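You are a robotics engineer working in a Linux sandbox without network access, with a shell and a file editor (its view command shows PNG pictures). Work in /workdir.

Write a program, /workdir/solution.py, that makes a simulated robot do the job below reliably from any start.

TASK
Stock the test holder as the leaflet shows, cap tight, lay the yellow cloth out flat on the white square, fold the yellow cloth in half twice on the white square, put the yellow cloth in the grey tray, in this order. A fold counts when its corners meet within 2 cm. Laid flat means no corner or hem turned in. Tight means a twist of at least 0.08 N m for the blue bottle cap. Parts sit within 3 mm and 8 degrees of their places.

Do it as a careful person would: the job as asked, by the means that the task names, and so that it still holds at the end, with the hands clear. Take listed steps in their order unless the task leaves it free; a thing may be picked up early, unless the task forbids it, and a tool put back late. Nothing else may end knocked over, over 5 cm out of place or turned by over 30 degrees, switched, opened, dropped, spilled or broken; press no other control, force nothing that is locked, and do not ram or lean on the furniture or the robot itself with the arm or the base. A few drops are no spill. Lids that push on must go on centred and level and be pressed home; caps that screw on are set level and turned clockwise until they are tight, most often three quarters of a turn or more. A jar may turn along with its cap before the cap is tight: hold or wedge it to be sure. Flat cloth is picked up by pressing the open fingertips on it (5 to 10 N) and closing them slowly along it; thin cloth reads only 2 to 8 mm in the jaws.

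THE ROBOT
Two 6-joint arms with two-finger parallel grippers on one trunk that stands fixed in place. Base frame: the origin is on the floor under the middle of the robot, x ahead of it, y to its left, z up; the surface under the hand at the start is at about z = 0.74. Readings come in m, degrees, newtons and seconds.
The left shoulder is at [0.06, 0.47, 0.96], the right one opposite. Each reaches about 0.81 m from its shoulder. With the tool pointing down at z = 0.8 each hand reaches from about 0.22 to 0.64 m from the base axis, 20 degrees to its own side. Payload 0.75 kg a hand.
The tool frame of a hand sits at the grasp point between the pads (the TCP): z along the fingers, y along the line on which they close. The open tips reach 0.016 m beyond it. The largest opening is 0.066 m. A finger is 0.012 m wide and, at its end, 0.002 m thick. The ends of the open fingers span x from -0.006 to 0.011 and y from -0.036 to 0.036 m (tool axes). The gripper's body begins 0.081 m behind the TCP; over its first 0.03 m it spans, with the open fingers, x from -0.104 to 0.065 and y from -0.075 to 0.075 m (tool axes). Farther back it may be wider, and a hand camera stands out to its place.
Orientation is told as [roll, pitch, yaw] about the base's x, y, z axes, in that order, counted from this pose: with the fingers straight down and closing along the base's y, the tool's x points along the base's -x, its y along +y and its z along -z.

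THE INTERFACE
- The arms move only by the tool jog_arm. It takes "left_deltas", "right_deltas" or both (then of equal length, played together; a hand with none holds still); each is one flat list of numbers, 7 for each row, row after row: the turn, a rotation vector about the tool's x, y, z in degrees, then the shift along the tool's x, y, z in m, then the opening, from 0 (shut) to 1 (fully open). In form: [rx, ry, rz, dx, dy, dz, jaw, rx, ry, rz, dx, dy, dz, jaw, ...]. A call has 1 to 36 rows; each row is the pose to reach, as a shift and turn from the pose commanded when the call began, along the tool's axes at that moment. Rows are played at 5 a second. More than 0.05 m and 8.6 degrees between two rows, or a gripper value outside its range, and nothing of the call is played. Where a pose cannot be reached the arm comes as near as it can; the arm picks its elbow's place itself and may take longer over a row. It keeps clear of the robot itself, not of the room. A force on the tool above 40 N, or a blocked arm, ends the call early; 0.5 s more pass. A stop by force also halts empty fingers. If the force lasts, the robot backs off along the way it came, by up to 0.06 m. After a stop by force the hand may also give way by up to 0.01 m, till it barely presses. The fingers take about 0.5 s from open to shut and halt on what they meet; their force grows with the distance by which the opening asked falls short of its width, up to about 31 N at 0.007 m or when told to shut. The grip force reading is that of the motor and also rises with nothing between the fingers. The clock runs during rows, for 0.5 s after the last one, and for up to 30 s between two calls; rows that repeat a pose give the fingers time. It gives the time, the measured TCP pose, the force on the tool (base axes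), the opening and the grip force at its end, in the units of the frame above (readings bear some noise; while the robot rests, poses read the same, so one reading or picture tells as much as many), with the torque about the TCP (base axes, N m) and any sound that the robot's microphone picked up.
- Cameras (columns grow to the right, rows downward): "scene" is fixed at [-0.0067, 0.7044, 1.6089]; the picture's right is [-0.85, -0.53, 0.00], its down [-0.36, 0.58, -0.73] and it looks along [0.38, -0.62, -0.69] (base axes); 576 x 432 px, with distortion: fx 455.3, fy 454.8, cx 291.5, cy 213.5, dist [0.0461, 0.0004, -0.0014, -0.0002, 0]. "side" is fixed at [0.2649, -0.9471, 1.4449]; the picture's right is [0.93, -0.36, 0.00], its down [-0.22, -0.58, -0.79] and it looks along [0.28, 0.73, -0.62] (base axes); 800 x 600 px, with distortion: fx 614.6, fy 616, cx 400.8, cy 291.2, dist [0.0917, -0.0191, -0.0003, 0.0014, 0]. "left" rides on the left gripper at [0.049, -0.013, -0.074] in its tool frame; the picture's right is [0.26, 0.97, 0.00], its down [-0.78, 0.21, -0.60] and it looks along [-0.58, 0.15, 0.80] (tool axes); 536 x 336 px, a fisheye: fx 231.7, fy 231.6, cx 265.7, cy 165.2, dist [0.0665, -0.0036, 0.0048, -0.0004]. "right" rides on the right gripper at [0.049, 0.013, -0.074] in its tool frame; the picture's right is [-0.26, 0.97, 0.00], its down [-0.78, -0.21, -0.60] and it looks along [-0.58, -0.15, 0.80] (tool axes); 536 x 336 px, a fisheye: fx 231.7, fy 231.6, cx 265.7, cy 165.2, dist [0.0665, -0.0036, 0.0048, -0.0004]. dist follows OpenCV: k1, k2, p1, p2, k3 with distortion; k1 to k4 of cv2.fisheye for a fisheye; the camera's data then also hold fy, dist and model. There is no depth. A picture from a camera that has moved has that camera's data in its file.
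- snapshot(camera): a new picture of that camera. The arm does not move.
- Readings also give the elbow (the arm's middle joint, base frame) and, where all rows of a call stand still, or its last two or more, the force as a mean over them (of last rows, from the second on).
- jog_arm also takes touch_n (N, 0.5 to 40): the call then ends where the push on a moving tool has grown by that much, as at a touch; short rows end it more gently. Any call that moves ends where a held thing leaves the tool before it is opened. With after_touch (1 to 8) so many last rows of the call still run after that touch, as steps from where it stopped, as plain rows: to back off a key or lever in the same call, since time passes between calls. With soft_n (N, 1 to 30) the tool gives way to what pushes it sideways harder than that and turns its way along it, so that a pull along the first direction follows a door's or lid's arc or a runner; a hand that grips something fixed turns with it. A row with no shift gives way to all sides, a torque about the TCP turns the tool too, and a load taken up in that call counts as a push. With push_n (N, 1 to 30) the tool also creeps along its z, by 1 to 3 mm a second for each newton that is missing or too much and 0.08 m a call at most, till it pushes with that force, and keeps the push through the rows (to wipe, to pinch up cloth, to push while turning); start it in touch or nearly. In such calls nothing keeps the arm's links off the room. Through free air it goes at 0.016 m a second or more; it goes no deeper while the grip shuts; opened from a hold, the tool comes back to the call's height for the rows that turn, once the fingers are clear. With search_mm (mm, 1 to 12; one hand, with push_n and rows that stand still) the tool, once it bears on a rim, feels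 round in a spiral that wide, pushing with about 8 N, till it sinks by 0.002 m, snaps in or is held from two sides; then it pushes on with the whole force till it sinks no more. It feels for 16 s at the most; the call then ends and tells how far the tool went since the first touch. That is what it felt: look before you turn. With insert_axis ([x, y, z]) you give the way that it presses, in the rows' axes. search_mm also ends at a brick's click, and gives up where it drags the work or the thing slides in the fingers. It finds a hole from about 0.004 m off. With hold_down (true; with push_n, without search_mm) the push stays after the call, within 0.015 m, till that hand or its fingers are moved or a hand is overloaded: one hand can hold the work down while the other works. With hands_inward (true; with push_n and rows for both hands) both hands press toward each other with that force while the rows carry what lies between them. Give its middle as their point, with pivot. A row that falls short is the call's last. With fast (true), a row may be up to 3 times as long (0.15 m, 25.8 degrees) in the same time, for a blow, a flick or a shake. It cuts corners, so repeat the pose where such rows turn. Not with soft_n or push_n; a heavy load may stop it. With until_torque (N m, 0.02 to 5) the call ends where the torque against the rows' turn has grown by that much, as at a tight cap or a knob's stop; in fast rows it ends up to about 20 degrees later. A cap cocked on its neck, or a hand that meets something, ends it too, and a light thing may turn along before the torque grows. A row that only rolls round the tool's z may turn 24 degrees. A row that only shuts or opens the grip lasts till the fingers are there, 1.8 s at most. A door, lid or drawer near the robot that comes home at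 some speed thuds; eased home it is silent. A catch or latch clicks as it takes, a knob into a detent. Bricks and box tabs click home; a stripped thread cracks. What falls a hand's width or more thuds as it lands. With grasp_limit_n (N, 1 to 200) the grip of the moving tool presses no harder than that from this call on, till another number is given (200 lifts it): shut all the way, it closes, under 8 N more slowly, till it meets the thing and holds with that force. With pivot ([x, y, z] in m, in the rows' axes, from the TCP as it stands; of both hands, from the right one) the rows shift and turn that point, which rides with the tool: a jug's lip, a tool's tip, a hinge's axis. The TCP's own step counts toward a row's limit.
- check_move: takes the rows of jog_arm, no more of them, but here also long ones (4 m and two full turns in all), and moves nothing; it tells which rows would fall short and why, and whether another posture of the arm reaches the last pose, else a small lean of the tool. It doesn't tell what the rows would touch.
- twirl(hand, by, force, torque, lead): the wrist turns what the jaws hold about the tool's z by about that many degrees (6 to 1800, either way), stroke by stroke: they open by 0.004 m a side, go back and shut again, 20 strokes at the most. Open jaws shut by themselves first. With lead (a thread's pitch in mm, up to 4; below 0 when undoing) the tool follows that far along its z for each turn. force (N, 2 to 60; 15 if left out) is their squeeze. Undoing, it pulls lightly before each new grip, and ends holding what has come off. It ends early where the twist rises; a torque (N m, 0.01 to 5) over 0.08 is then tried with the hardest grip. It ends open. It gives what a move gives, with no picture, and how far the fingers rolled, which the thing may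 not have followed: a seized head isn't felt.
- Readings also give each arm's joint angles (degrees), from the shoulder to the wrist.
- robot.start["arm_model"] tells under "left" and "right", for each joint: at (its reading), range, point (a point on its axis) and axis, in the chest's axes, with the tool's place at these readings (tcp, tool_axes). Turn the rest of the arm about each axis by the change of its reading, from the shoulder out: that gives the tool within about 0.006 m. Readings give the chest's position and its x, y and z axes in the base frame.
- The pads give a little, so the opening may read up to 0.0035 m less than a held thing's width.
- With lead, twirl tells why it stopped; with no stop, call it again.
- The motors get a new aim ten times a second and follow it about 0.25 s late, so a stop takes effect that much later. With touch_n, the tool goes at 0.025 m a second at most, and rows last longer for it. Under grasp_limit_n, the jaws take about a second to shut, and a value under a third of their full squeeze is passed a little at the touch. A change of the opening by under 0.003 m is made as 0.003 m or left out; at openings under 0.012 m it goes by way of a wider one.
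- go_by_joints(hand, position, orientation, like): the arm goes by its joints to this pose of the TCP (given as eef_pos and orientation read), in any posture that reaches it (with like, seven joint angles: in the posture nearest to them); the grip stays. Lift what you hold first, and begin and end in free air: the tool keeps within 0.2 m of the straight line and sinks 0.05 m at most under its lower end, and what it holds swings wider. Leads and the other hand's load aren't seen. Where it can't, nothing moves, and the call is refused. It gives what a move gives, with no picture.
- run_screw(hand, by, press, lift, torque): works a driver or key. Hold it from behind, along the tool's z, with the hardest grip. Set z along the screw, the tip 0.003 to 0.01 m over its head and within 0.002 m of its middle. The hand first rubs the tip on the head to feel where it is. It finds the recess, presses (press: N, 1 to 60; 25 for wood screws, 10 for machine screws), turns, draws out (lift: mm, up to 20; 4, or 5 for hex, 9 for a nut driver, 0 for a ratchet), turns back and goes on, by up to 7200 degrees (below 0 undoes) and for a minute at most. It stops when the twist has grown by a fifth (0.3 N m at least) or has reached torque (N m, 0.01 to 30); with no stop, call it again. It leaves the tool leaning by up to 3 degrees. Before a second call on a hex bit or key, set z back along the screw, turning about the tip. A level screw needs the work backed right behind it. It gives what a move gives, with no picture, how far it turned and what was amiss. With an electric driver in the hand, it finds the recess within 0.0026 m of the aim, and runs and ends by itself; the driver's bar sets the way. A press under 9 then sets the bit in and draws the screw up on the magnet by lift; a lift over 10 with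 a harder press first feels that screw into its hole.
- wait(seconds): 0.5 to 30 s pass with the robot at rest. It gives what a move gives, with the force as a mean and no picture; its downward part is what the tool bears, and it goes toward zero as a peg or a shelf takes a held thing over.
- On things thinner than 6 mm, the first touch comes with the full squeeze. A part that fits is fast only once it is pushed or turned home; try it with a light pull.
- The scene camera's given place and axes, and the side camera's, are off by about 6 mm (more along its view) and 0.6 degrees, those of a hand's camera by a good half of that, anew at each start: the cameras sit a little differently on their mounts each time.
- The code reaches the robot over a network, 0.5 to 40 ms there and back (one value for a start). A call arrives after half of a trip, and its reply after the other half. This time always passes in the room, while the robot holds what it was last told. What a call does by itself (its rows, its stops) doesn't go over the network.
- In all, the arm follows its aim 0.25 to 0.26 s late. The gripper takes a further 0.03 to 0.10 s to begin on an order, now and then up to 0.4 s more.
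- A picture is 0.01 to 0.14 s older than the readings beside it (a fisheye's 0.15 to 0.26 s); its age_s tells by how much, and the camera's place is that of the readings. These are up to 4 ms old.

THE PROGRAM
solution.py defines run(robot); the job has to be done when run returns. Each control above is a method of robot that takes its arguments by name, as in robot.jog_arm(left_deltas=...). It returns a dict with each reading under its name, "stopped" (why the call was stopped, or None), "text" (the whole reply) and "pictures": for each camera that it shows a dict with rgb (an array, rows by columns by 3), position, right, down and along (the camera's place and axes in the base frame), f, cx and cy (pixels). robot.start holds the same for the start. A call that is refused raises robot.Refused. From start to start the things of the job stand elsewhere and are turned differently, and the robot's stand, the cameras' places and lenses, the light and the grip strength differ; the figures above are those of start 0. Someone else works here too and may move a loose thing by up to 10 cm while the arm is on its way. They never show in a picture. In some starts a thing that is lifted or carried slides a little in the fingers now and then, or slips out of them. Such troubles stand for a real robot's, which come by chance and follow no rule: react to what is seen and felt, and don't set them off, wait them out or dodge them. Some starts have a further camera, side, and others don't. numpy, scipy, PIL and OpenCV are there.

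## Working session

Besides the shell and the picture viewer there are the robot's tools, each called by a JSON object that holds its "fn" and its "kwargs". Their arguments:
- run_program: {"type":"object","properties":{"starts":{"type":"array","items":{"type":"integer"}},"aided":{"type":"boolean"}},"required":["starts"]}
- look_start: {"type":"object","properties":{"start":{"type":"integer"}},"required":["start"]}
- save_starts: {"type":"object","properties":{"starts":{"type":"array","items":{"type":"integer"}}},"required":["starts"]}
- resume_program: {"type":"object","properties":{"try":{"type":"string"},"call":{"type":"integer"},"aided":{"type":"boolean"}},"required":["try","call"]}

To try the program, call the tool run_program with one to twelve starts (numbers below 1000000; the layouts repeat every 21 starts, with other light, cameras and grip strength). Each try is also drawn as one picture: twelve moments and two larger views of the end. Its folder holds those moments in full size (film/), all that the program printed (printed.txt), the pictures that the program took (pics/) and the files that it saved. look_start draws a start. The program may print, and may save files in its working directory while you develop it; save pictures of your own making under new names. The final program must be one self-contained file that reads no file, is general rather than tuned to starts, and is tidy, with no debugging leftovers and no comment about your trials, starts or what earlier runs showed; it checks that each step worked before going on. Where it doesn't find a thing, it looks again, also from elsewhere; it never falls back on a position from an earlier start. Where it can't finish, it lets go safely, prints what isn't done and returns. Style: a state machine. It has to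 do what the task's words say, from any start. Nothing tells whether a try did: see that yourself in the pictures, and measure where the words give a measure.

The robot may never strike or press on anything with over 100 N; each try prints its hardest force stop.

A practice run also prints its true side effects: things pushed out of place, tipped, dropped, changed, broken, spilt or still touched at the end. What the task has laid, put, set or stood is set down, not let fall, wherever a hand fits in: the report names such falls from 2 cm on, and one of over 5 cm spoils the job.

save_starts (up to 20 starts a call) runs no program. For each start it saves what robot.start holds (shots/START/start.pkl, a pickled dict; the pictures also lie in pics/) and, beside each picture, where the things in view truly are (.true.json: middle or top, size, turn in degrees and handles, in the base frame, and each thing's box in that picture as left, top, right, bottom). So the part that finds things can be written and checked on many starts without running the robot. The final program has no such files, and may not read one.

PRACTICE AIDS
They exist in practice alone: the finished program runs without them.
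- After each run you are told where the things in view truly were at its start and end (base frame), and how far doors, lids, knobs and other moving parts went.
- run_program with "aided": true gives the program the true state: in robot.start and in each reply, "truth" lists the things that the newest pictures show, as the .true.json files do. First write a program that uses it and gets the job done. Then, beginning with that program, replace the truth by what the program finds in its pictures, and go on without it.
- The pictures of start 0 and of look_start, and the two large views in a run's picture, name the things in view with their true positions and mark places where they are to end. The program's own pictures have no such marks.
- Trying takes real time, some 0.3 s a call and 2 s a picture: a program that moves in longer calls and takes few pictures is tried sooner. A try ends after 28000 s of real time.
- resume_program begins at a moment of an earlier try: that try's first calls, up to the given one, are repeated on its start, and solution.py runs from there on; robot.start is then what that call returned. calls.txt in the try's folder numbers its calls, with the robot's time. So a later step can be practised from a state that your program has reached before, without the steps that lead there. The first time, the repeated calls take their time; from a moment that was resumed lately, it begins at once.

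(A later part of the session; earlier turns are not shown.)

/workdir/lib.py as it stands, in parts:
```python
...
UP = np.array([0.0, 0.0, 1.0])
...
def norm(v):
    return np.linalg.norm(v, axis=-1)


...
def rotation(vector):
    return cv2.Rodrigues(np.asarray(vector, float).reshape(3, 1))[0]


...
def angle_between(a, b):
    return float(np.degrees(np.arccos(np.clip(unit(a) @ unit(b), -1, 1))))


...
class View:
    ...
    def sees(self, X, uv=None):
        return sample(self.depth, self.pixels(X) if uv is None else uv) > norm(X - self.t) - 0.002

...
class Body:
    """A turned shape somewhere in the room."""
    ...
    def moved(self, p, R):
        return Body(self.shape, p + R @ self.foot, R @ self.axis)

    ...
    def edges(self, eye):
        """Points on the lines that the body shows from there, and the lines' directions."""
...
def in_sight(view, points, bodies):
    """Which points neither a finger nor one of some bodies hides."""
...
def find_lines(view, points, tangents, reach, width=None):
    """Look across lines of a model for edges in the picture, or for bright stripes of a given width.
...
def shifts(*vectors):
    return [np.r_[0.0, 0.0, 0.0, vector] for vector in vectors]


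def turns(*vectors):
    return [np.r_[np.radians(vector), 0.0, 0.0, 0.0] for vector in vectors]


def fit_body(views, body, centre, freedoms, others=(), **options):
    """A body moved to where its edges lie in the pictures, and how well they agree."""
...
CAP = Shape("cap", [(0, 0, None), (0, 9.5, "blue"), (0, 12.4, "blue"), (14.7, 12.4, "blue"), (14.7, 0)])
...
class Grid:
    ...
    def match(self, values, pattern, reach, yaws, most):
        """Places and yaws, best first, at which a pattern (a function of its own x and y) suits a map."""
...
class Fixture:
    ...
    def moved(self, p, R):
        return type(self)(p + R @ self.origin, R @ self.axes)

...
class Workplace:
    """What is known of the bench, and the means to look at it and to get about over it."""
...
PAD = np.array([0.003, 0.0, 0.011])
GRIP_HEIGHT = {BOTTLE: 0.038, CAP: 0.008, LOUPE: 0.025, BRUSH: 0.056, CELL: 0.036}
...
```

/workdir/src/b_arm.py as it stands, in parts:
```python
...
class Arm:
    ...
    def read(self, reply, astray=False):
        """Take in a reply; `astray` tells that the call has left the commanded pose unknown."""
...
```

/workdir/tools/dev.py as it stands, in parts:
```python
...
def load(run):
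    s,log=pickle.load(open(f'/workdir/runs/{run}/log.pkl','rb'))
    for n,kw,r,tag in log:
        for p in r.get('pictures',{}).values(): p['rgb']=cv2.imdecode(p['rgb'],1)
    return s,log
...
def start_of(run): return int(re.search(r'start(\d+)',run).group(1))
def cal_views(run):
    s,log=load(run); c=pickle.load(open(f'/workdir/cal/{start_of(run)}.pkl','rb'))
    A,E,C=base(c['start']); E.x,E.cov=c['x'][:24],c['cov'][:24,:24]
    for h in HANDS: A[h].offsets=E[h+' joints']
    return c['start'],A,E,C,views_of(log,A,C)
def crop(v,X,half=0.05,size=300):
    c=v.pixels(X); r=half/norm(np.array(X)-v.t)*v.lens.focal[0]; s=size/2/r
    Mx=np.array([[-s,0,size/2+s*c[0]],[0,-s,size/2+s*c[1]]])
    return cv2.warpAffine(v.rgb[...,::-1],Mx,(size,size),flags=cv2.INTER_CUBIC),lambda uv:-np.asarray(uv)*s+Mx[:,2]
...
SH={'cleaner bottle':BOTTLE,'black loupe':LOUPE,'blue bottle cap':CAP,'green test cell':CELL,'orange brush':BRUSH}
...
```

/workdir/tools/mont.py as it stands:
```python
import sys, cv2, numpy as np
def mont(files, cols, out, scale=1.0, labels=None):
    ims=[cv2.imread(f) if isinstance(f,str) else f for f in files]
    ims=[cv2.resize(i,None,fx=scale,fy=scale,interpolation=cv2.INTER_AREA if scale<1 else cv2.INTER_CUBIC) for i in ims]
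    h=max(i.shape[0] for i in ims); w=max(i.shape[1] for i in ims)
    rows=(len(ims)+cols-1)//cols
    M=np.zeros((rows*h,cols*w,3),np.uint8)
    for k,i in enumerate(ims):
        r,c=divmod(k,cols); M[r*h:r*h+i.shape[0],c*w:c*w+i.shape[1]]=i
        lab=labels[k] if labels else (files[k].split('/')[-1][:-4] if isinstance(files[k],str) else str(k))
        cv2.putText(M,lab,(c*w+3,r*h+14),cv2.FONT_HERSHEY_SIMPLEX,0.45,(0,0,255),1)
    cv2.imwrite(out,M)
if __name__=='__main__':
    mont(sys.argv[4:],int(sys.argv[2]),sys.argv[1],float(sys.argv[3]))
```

```bash
cd /workdir && python3 - <<'E'
p='tools/dev.py'; s=open(p).read()
s=s.replace("f'/workdir/cal/{start_of(run)}.pkl'","f'/workdir/cal/{\"w\" if int(run[:3])>11 else \"\"}{start_of(run)}.pkl'")
s+='''
def workplace(run):
    """a Workplace from the cache, without a robot"""
    st=run if isinstance(run,int) else start_of(run); c=pickle.load(open(f'/workdir/cal/w{st}.pkl','rb'))
    W=Workplace(types.SimpleNamespace(start=c['start'])); W.estimate.x,W.estimate.cov=c['x'],c['cov']; W.calibrated=True
    for a in W.arms: a.offsets=W.estimate[a.hand+' joints']
    W.bench,W.clutter,W.heap=c['bench'],c['clutter'],c['heap']
    W.holder,W.tray,W.square=[k(*v) for k,v in zip((Holder,Tray,Square),c['fix'])]
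    W.loose=[Body({s.name:s for s in GRIP_HEIGHT}[n],f_,a_) for n,f_,a_ in c['loose']]
    return W
'''
open(p,'w').write(s)
E
cat > tools/holds.py <<'E'
import sys,glob; sys.path.insert(0,'/workdir/tools')
from dev import *
out=[]
for run in sorted(glob.glob('/workdir/runs/020_*'))+sorted(glob.glob('/workdir/runs/012_*')):
    run=run.split('/')[-1]; s,A,E,C,V=cal_views(run)
    for v in V:
        if v.tag!='hold' or not v.truth: continue
        p,R=v.tool; c=[t for t in v.truth if t['name'] in SH]
        if not c: continue
        t=min(c,key=lambda t:norm(t['centre']-p)+(0.02 if t['name']=='cleaner bottle' and v.opening<0.028 else 0))
        if norm(t['centre']-p)>0.06: continue
        v.depth; v.camera=None
        out.append(dict(run=run,k=v.k,name=SH[t['name']].name,truth=t,v=v,opening=v.opening))
pickle.dump(out,open('/workdir/cal/holds.pkl','wb')); print(len(out))
E
python3 tools/holds.py; python3 - <<'E'
import sys; sys.path.insert(0,'/workdir/tools')
from dev import *
H=pickle.load(open('cal/holds.pkl','rb'))
ims=[];L=[]
for h in [h for h in H if h['name']=='cell'][:12]+[h for h in H if h['name']=='loupe'][:9]:
    v=h['v']; p,R=v.tool; im,f=crop(v,p+R@[0,0,0.02],0.04,220); ims.append(im); L.append(f"{h['run'][9:]} {h['k']} tilt{h['truth']['tilt']} lean{angle_between(R[:,2],-UP):.0f}")
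mont(ims,7,'view/a.png',labels=L)
E
```

```text
82
```

View /workdir/view/a.png

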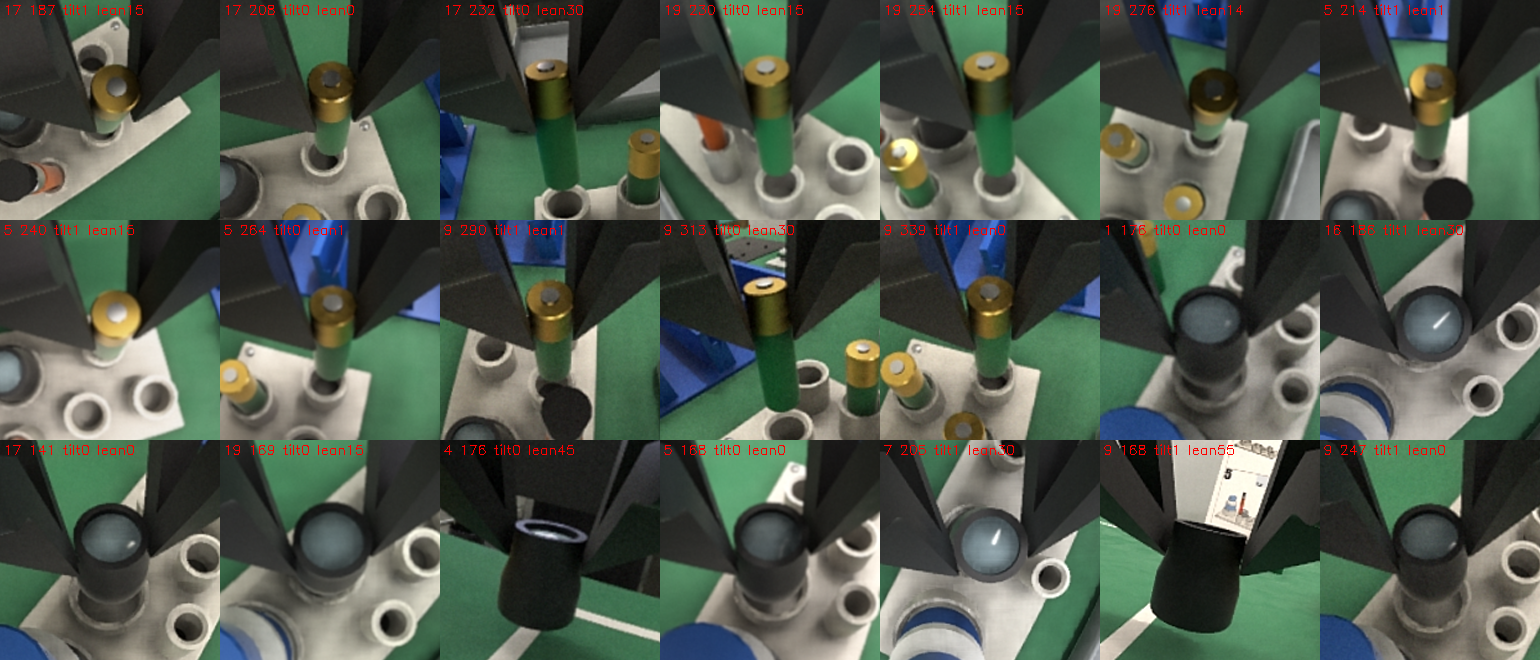

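```bash
cd /workdir && cat > tools/track.py <<'E'
"""for each carry: true centre of the held thing in the tool frame over time"""
import sys,glob; sys.path.insert(0,'/workdir/tools')
from dev import *
for run in sys.argv[1:]:
    run=run.split('/')[-1]; s,log=load(run); W=workplace(run); last={}
    for k,(n,kw,r,tag) in enumerate(log):
        if 't' not in r: continue
        for a in W.arms:
            a.read(r); p,R=a.pose
            if not r.get('truth'): continue
            c=[t for t in r['truth'] if t['name'] in SH and norm(t['centre']-p)<0.05]
            if c and a.squeeze>10 and tag in('hold',):
                t=min(c,key=lambda t:norm(t['centre']-p)); print(run[4:],k,a.hand[0],t['name'][-6:],t['tilt'],end=' | ') if t['tilt']>1 else 0
        if r['stopped'] and 'left the tool' in r['stopped']: print('\n',run,k,r['t'],r['stopped'][:60])
E
python3 tools/track.py runs/020_*; echo; python3 - <<'E'
import sys; sys.path.insert(0,'/workdir/tools')
from dev import *
s,log=load('020_start4')
for k in range(180,193):
    n,kw,r,tag=log[k]; print(k,n,r['t'],r['right_eef_pos'],r['right_opening'],r['right_gripper_force'],r['right_wrist_force'],[l for l in r['text'].split('\n') if not re.match(r'(t:|left_|right_|chest)',l)][:3],[(t['centre'],t['tilt']) for t in r.get('truth',[]) if t['name']=='black loupe'])
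s,A,E,C,V=cal_views('020_start4'); X=np.array([0.532,-0.342,0.765])
vs=[v for v in V if v.k>190 and v.sees(X)][:4]
mont([crop(v,X,0.06,300)[0] for v in vs],4,'view/a.png')
E
```

```text
 020_start0 150 193.3 stopped in row 2 (right hand): the held thing left the tool;

 020_start12 158 235.9 stopped in row 2 (right hand): the held thing left the tool;

 020_start2 148 189.0 stopped in row 2 (right hand): the held thing left the tool;

 020_start4 190 262.8 stopped in row 25 (right hand): the held thing left the tool

 020_start7 172 257.3 stopped in row 2 (right hand): the held thing left the tool;

 020_start7 185 273.3 stopped in row 2 (right hand): the held thing left the tool;

180 jog_arm 241.6 [0.3615, -0.5144, 1.001] 0.0655 0.1 [3.2, 0.0, 0.2] ["left joints allow a turn about the tool's z of: [140.0, -200.0]"] []
181 jog_arm 244.8 [0.3615, -0.5145, 1.001] 0.0655 0.0 [1.7, -1.0, -0.1] ["left joints allow a turn about the tool's z of: [170.0, -170.0]"] []
182 jog_arm 249.7 [0.318, 0.0502, 0.817] 0.0413 0.0 [-6.1, -12.4, 0.7] ["right joints allow a turn about the tool's z of: [170.0, -180.0]"] []
183 wait 250.8 [0.318, 0.0503, 0.817] 0.0413 0.0 [-5.7, -11.8, 2.0] [] []Traceback (most recent call last):
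  File "<stdin>", line 5, in <module>
KeyError: 't'
```

View /workdir/view/a.png

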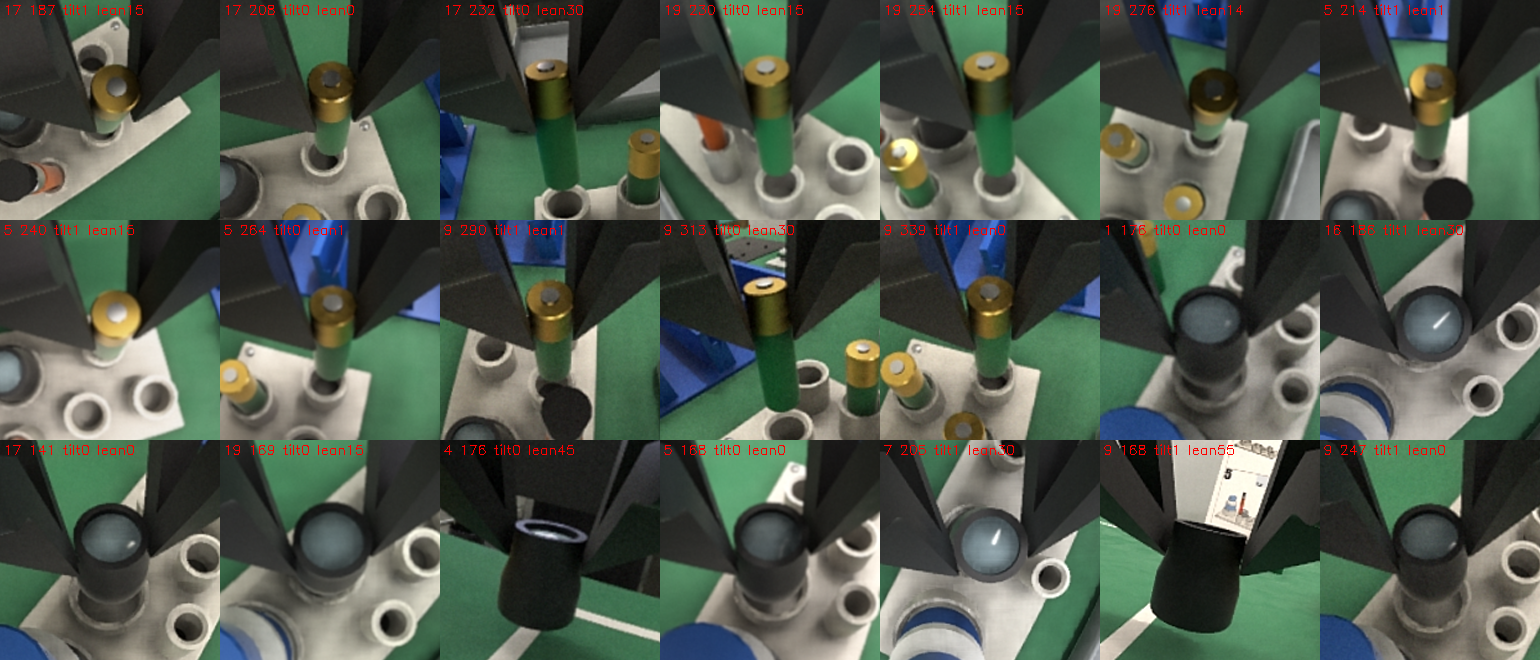

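```bash
cd /workdir && python3 - <<'E'
import sys; sys.path.insert(0,'/workdir/tools')
from dev import *
s,log=load('020_start4')
for k in range(184,193):
    n,kw,r,tag=log[k]
    if 't' in r: print(k,n,r['t'],r['right_eef_pos'],r['right_opening'],r['right_gripper_force'],r['right_wrist_force'],len(kw.get('right_deltas',[]))//7,[l for l in r['text'].split('\n') if not re.match(r'(t:|left|right|chest)',l)][:3])
s,A,E,C,V=cal_views('020_start4'); X=np.array([0.532,-0.342,0.765])
vs=[v for v in V if v.k>190 and v.sees(X)][:4]
print([t for t in vs[0].truth if 'loupe' in t['name']])
mont([crop(v,X,0.06,300)[0] for v in vs],4,'view/a.png')
E
```

```text
185 jog_arm 251.6 [0.3211, 0.0502, 0.8023] 0.0386 0.0 [-6.6, -11.2, 1.2] 1 []
186 jog_arm 253.2 [0.3217, 0.0483, 0.7759] 0.0386 0.0 [-3.2, -4.6, 2.4] 2 []
187 jog_arm 254.1 [0.3227, 0.0482, 0.7712] 0.0386 0.1 [-2.6, -5.7, 1.2] 1 []
188 jog_arm 254.9 [0.3228, 0.0497, 0.7724] 0.0386 0.1 [-3.7, -7.1, 1.9] 1 []
189 jog_arm 256.4 [0.3236, 0.0507, 0.7723] 0.0254 32.3 [-1.7, -2.0, 1.2] 3 []
190 jog_arm 262.8 [0.539, -0.3457, 0.8052] 0.0 26.0 [-4.0, -0.5, -0.5] 25 ['stopped in row 25 (right hand): the held thing left the tool; the commanded pose is now the measured one']
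191 go_by_joints 263.5 [0.5393, -0.3457, 0.8053] 0.0 25.2 [3.2, -0.4, -1.2] 0 []
192 jog_arm 266.1 [0.3654, -0.5173, 0.9999] 0.0659 0.1 [4.7, -0.8, 0.7] 10 []
[{'name': 'black loupe', 'centre': [0.535, -0.338, 0.766], 'size': [0.028, 0.028, 0.03], 'yaw': -149.0, 'tilt': 69, 'foot_top_z': [0.744, 0.788]}]
```

View /workdir/view/a.png

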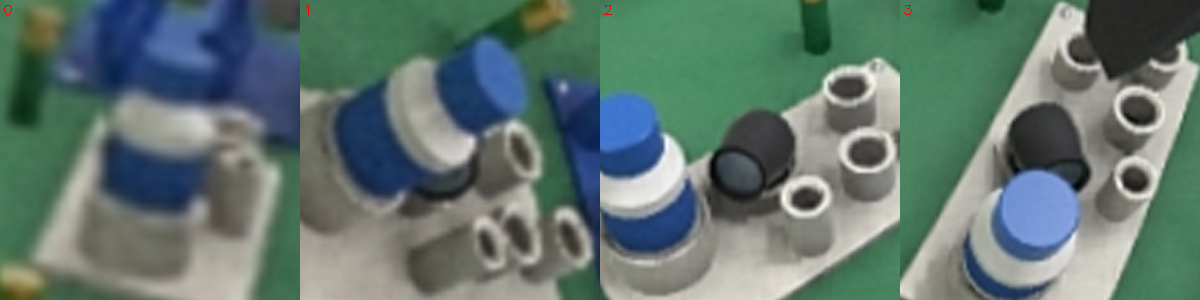

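```bash
cd /workdir && cat > tools/holdtest.py <<'E'
import sys; sys.path.insert(0,'/workdir/tools')
from dev import *
H=pickle.load(open('cal/holds.pkl','rb')); S={s.name:s for s in GRIP_HEIGHT}
G0={'bottle':0.038,'cap':0.008,'loupe':0.025,'brush':0.056,'cell':0.036}
rng=np.random.default_rng(0); res={}
def fit(v,guess,pad,R):
    freedoms = shifts(R[:, 0] * 0.002, R[:, 1] * 0.0005, R[:, 2] * 0.002) + turns(R[:, 1] * 3, R[:, 0] * 1.0)
    return fit_body([v], guess, pad, freedoms, reaches=(0.004, 0.002, 0.001, 0.0006))
for h in H:
    if h['truth']['tilt']>45: continue
    v=h['v']; p,R=v.tool; sh=S[h['name']]; pad=p+R@(PAD*[sh is not CAP,1,1]); nom=Body(sh,pad-UP*G0[sh.name])
    b,met=fit(v,nom,pad,R)
    alts=[]
    for slide, turn in itertools.product((0.0, 0.004, 0.008, -0.004), (0, 8, -8, 16, -16,24,-24)):
        sw=rotation(R[:,1]*np.radians(turn)); g=nom.moved(pad-sw@pad-UP*slide,sw); c,m=fit(v,g,pad,R)
        pts,tn=c.edges(v.t); seen=in_sight(v,pts,[c]); _,_,clear=find_lines(v,pts[seen],tn[seen],1.6)
        alts.append((m,norm((c.foot-b.foot)[:2])*1e3,angle_between(c.axis,UP),(c.foot-b.foot)[2]*1e3))
    alts=np.array(alts); far=alts[(alts[:,1]>3)|(abs(alts[:,3])>4)]
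    res.setdefault(sh.name,[]).append((met,far[:,0].max() if len(far) else 0,angle_between(b.axis,UP),*((b.foot-nom.foot)*1e3),np.degrees(np.arcsin(R[2,0]))))
for k,r in res.items():
    r=np.array(r); print(k,'met',r[:,0],'\n   best false',r[:,1],'\n   tilt',r[:,2].round(),'\n   dxy',norm(r[:,3:5]).round(1),'\n   dz',r[:,5].round(),'\n   angle',r[:,6].round())
E
python3 tools/holdtest.py
```

```text
bottle met [0.83 0.51 0.82 0.8  0.89 0.86 0.75 0.8  0.8  0.88 0.81 0.64 0.89 0.85 0.84 0.8 ] 
   best false [0.66 0.83 0.48 0.55 0.54 0.63 0.6  0.61 0.57 0.66 0.59 0.66 0.63 0.56 0.6  0.63] 
   tilt [0. 1. 1. 1. 1. 0. 1. 1. 1. 1. 0. 3. 0. 1. 1. 0.] 
   dxy [2.1 0.8 0.3 0.7 0.5 0.5 0.7 0.8 0.7 2.1 0.6 3.3 0.5 0.3 0.7 0.3] 
   dz [ 2. -0.  3.  3.  0.  2.  4.  1. -2.  4.  0. -0. -1. -1.  0.  1.] 
   angle [  0. -16. -30. -30. -45.  -0. -15.  -0. -15.  -1. -15.  30.   0.  -0. -15.  -0.]
cap met [0.56 0.6  0.57 0.58 0.42 0.7  0.73 0.52 0.67 0.67 0.61 0.49 0.64 0.67 0.63 0.6  0.72 0.61 0.54 0.71 0.27 0.62 0.71 0.59] 
   best false [0.49 0.46 0.41 0.55 0.58 0.51 0.51 0.7  0.43 0.5  0.5  0.55 0.45 0.43 0.47 0.49 0.51 0.52 0.43 0.39 0.74 0.47 0.45 0.59] 
   tilt [2. 1. 0. 1. 1. 0. 0. 0. 0. 0. 1. 1. 1. 1. 0. 3. 0. 2. 0. 0. 1. 1. 1. 4.] 
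   dxy [1.4 0.8 0.4 0.7 0.6 1.5 0.5 2.1 0.5 1.1 1.1 0.7 1.6 2.3 0.6 0.6 0.3 0.4 1.2 2.5 0.1 0.5 0.3 0.6] 
   dz [-1. -1. -1.  2. -1.  2.  2.  0. -1.  0.  4.  0. -0. -0. -2. -1.  0. -0. -2. -2. -0. -0. -1. -1.] 
   angle [-30.   0. -30.  -0.  29.  -1.   0.  30. -15.   0.  -0.  15.  -0. -14.  -0. -30.  -0. -30.   0. -44. -45.   0. -15.  -0.]
loupe met [0.45 0.31 0.61 0.42 0.64 0.49 0.35 0.7  0.59 0.58 0.65 0.49] 
   best false [0.49 0.6  0.72 0.53 0.61 0.66 0.7  0.51 0.61 0.49 0.69 0.49] 
   tilt [3. 0. 0. 0. 1. 0. 1. 4. 4. 1. 0. 0.] 
   dxy [2.1 0.4 1.  0.6 0.7 1.4 1.3 3.  2.9 3.  1.4 0.7] 
   dz [-0.  2.  1. -1.  1.  0.  0.  2.  1.  1. -1.  1.] 
   angle [  0.  30.  -0.  15. -45.  -0.  30. -55.   0.  -0.   0.  -0.]
brush met [0.79 0.41 0.81 0.6  0.44 0.77 0.74] 
   best false [0.82 0.68 0.6  0.69 0.58 0.69 0.68] 
   tilt [0. 2. 1. 1. 3. 1. 1.] 
   dxy [1.4 3.1 3.9 4.1 6.  1.2 2.2] 
   dz [-0. -1. -1. -1. -1.  0. -0.] 
   angle [-54.  45.  55.  45.  45.  55.  55.]
cell met [0.62 0.67 0.81 0.7  0.59 0.7  0.76 0.75 0.66 0.78 0.79 0.75 0.73 0.75 0.62 0.82 0.69 0.73 0.72 0.66 0.58] 
   best false [0.66 0.59 0.66 0.69 0.55 0.69 0.62 0.67 0.57 0.71 0.67 0.63 0.68 0.6  0.64 0.65 0.65 0.66 0.7  0.58 0.47] 
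   tilt [1. 2. 1. 1. 2. 1. 1. 2. 1. 1. 0. 1. 1. 0. 2. 1. 3. 0. 4. 1. 2.] 
   dxy [1.2 1.3 1.5 1.4 0.4 1.  0.7 1.1 0.2 0.3 1.4 1.2 1.9 0.5 1.7 0.5 0.6 1.7 3.4 0.9 0.5] 
   dz [ 1. -0.  0.  1.  3.  1.  0.  1. -1.  1.  1.  2.  1.  3.  1. -1.  1.  1. -1.  0. -0.] 
   angle [ 15.   0. -30. -15. -15.  14.  -1.  15.  -1.  -1. -30.   0.  -0. -15.   1.  -0.  15.   0.  30.  -0.  -0.]
```

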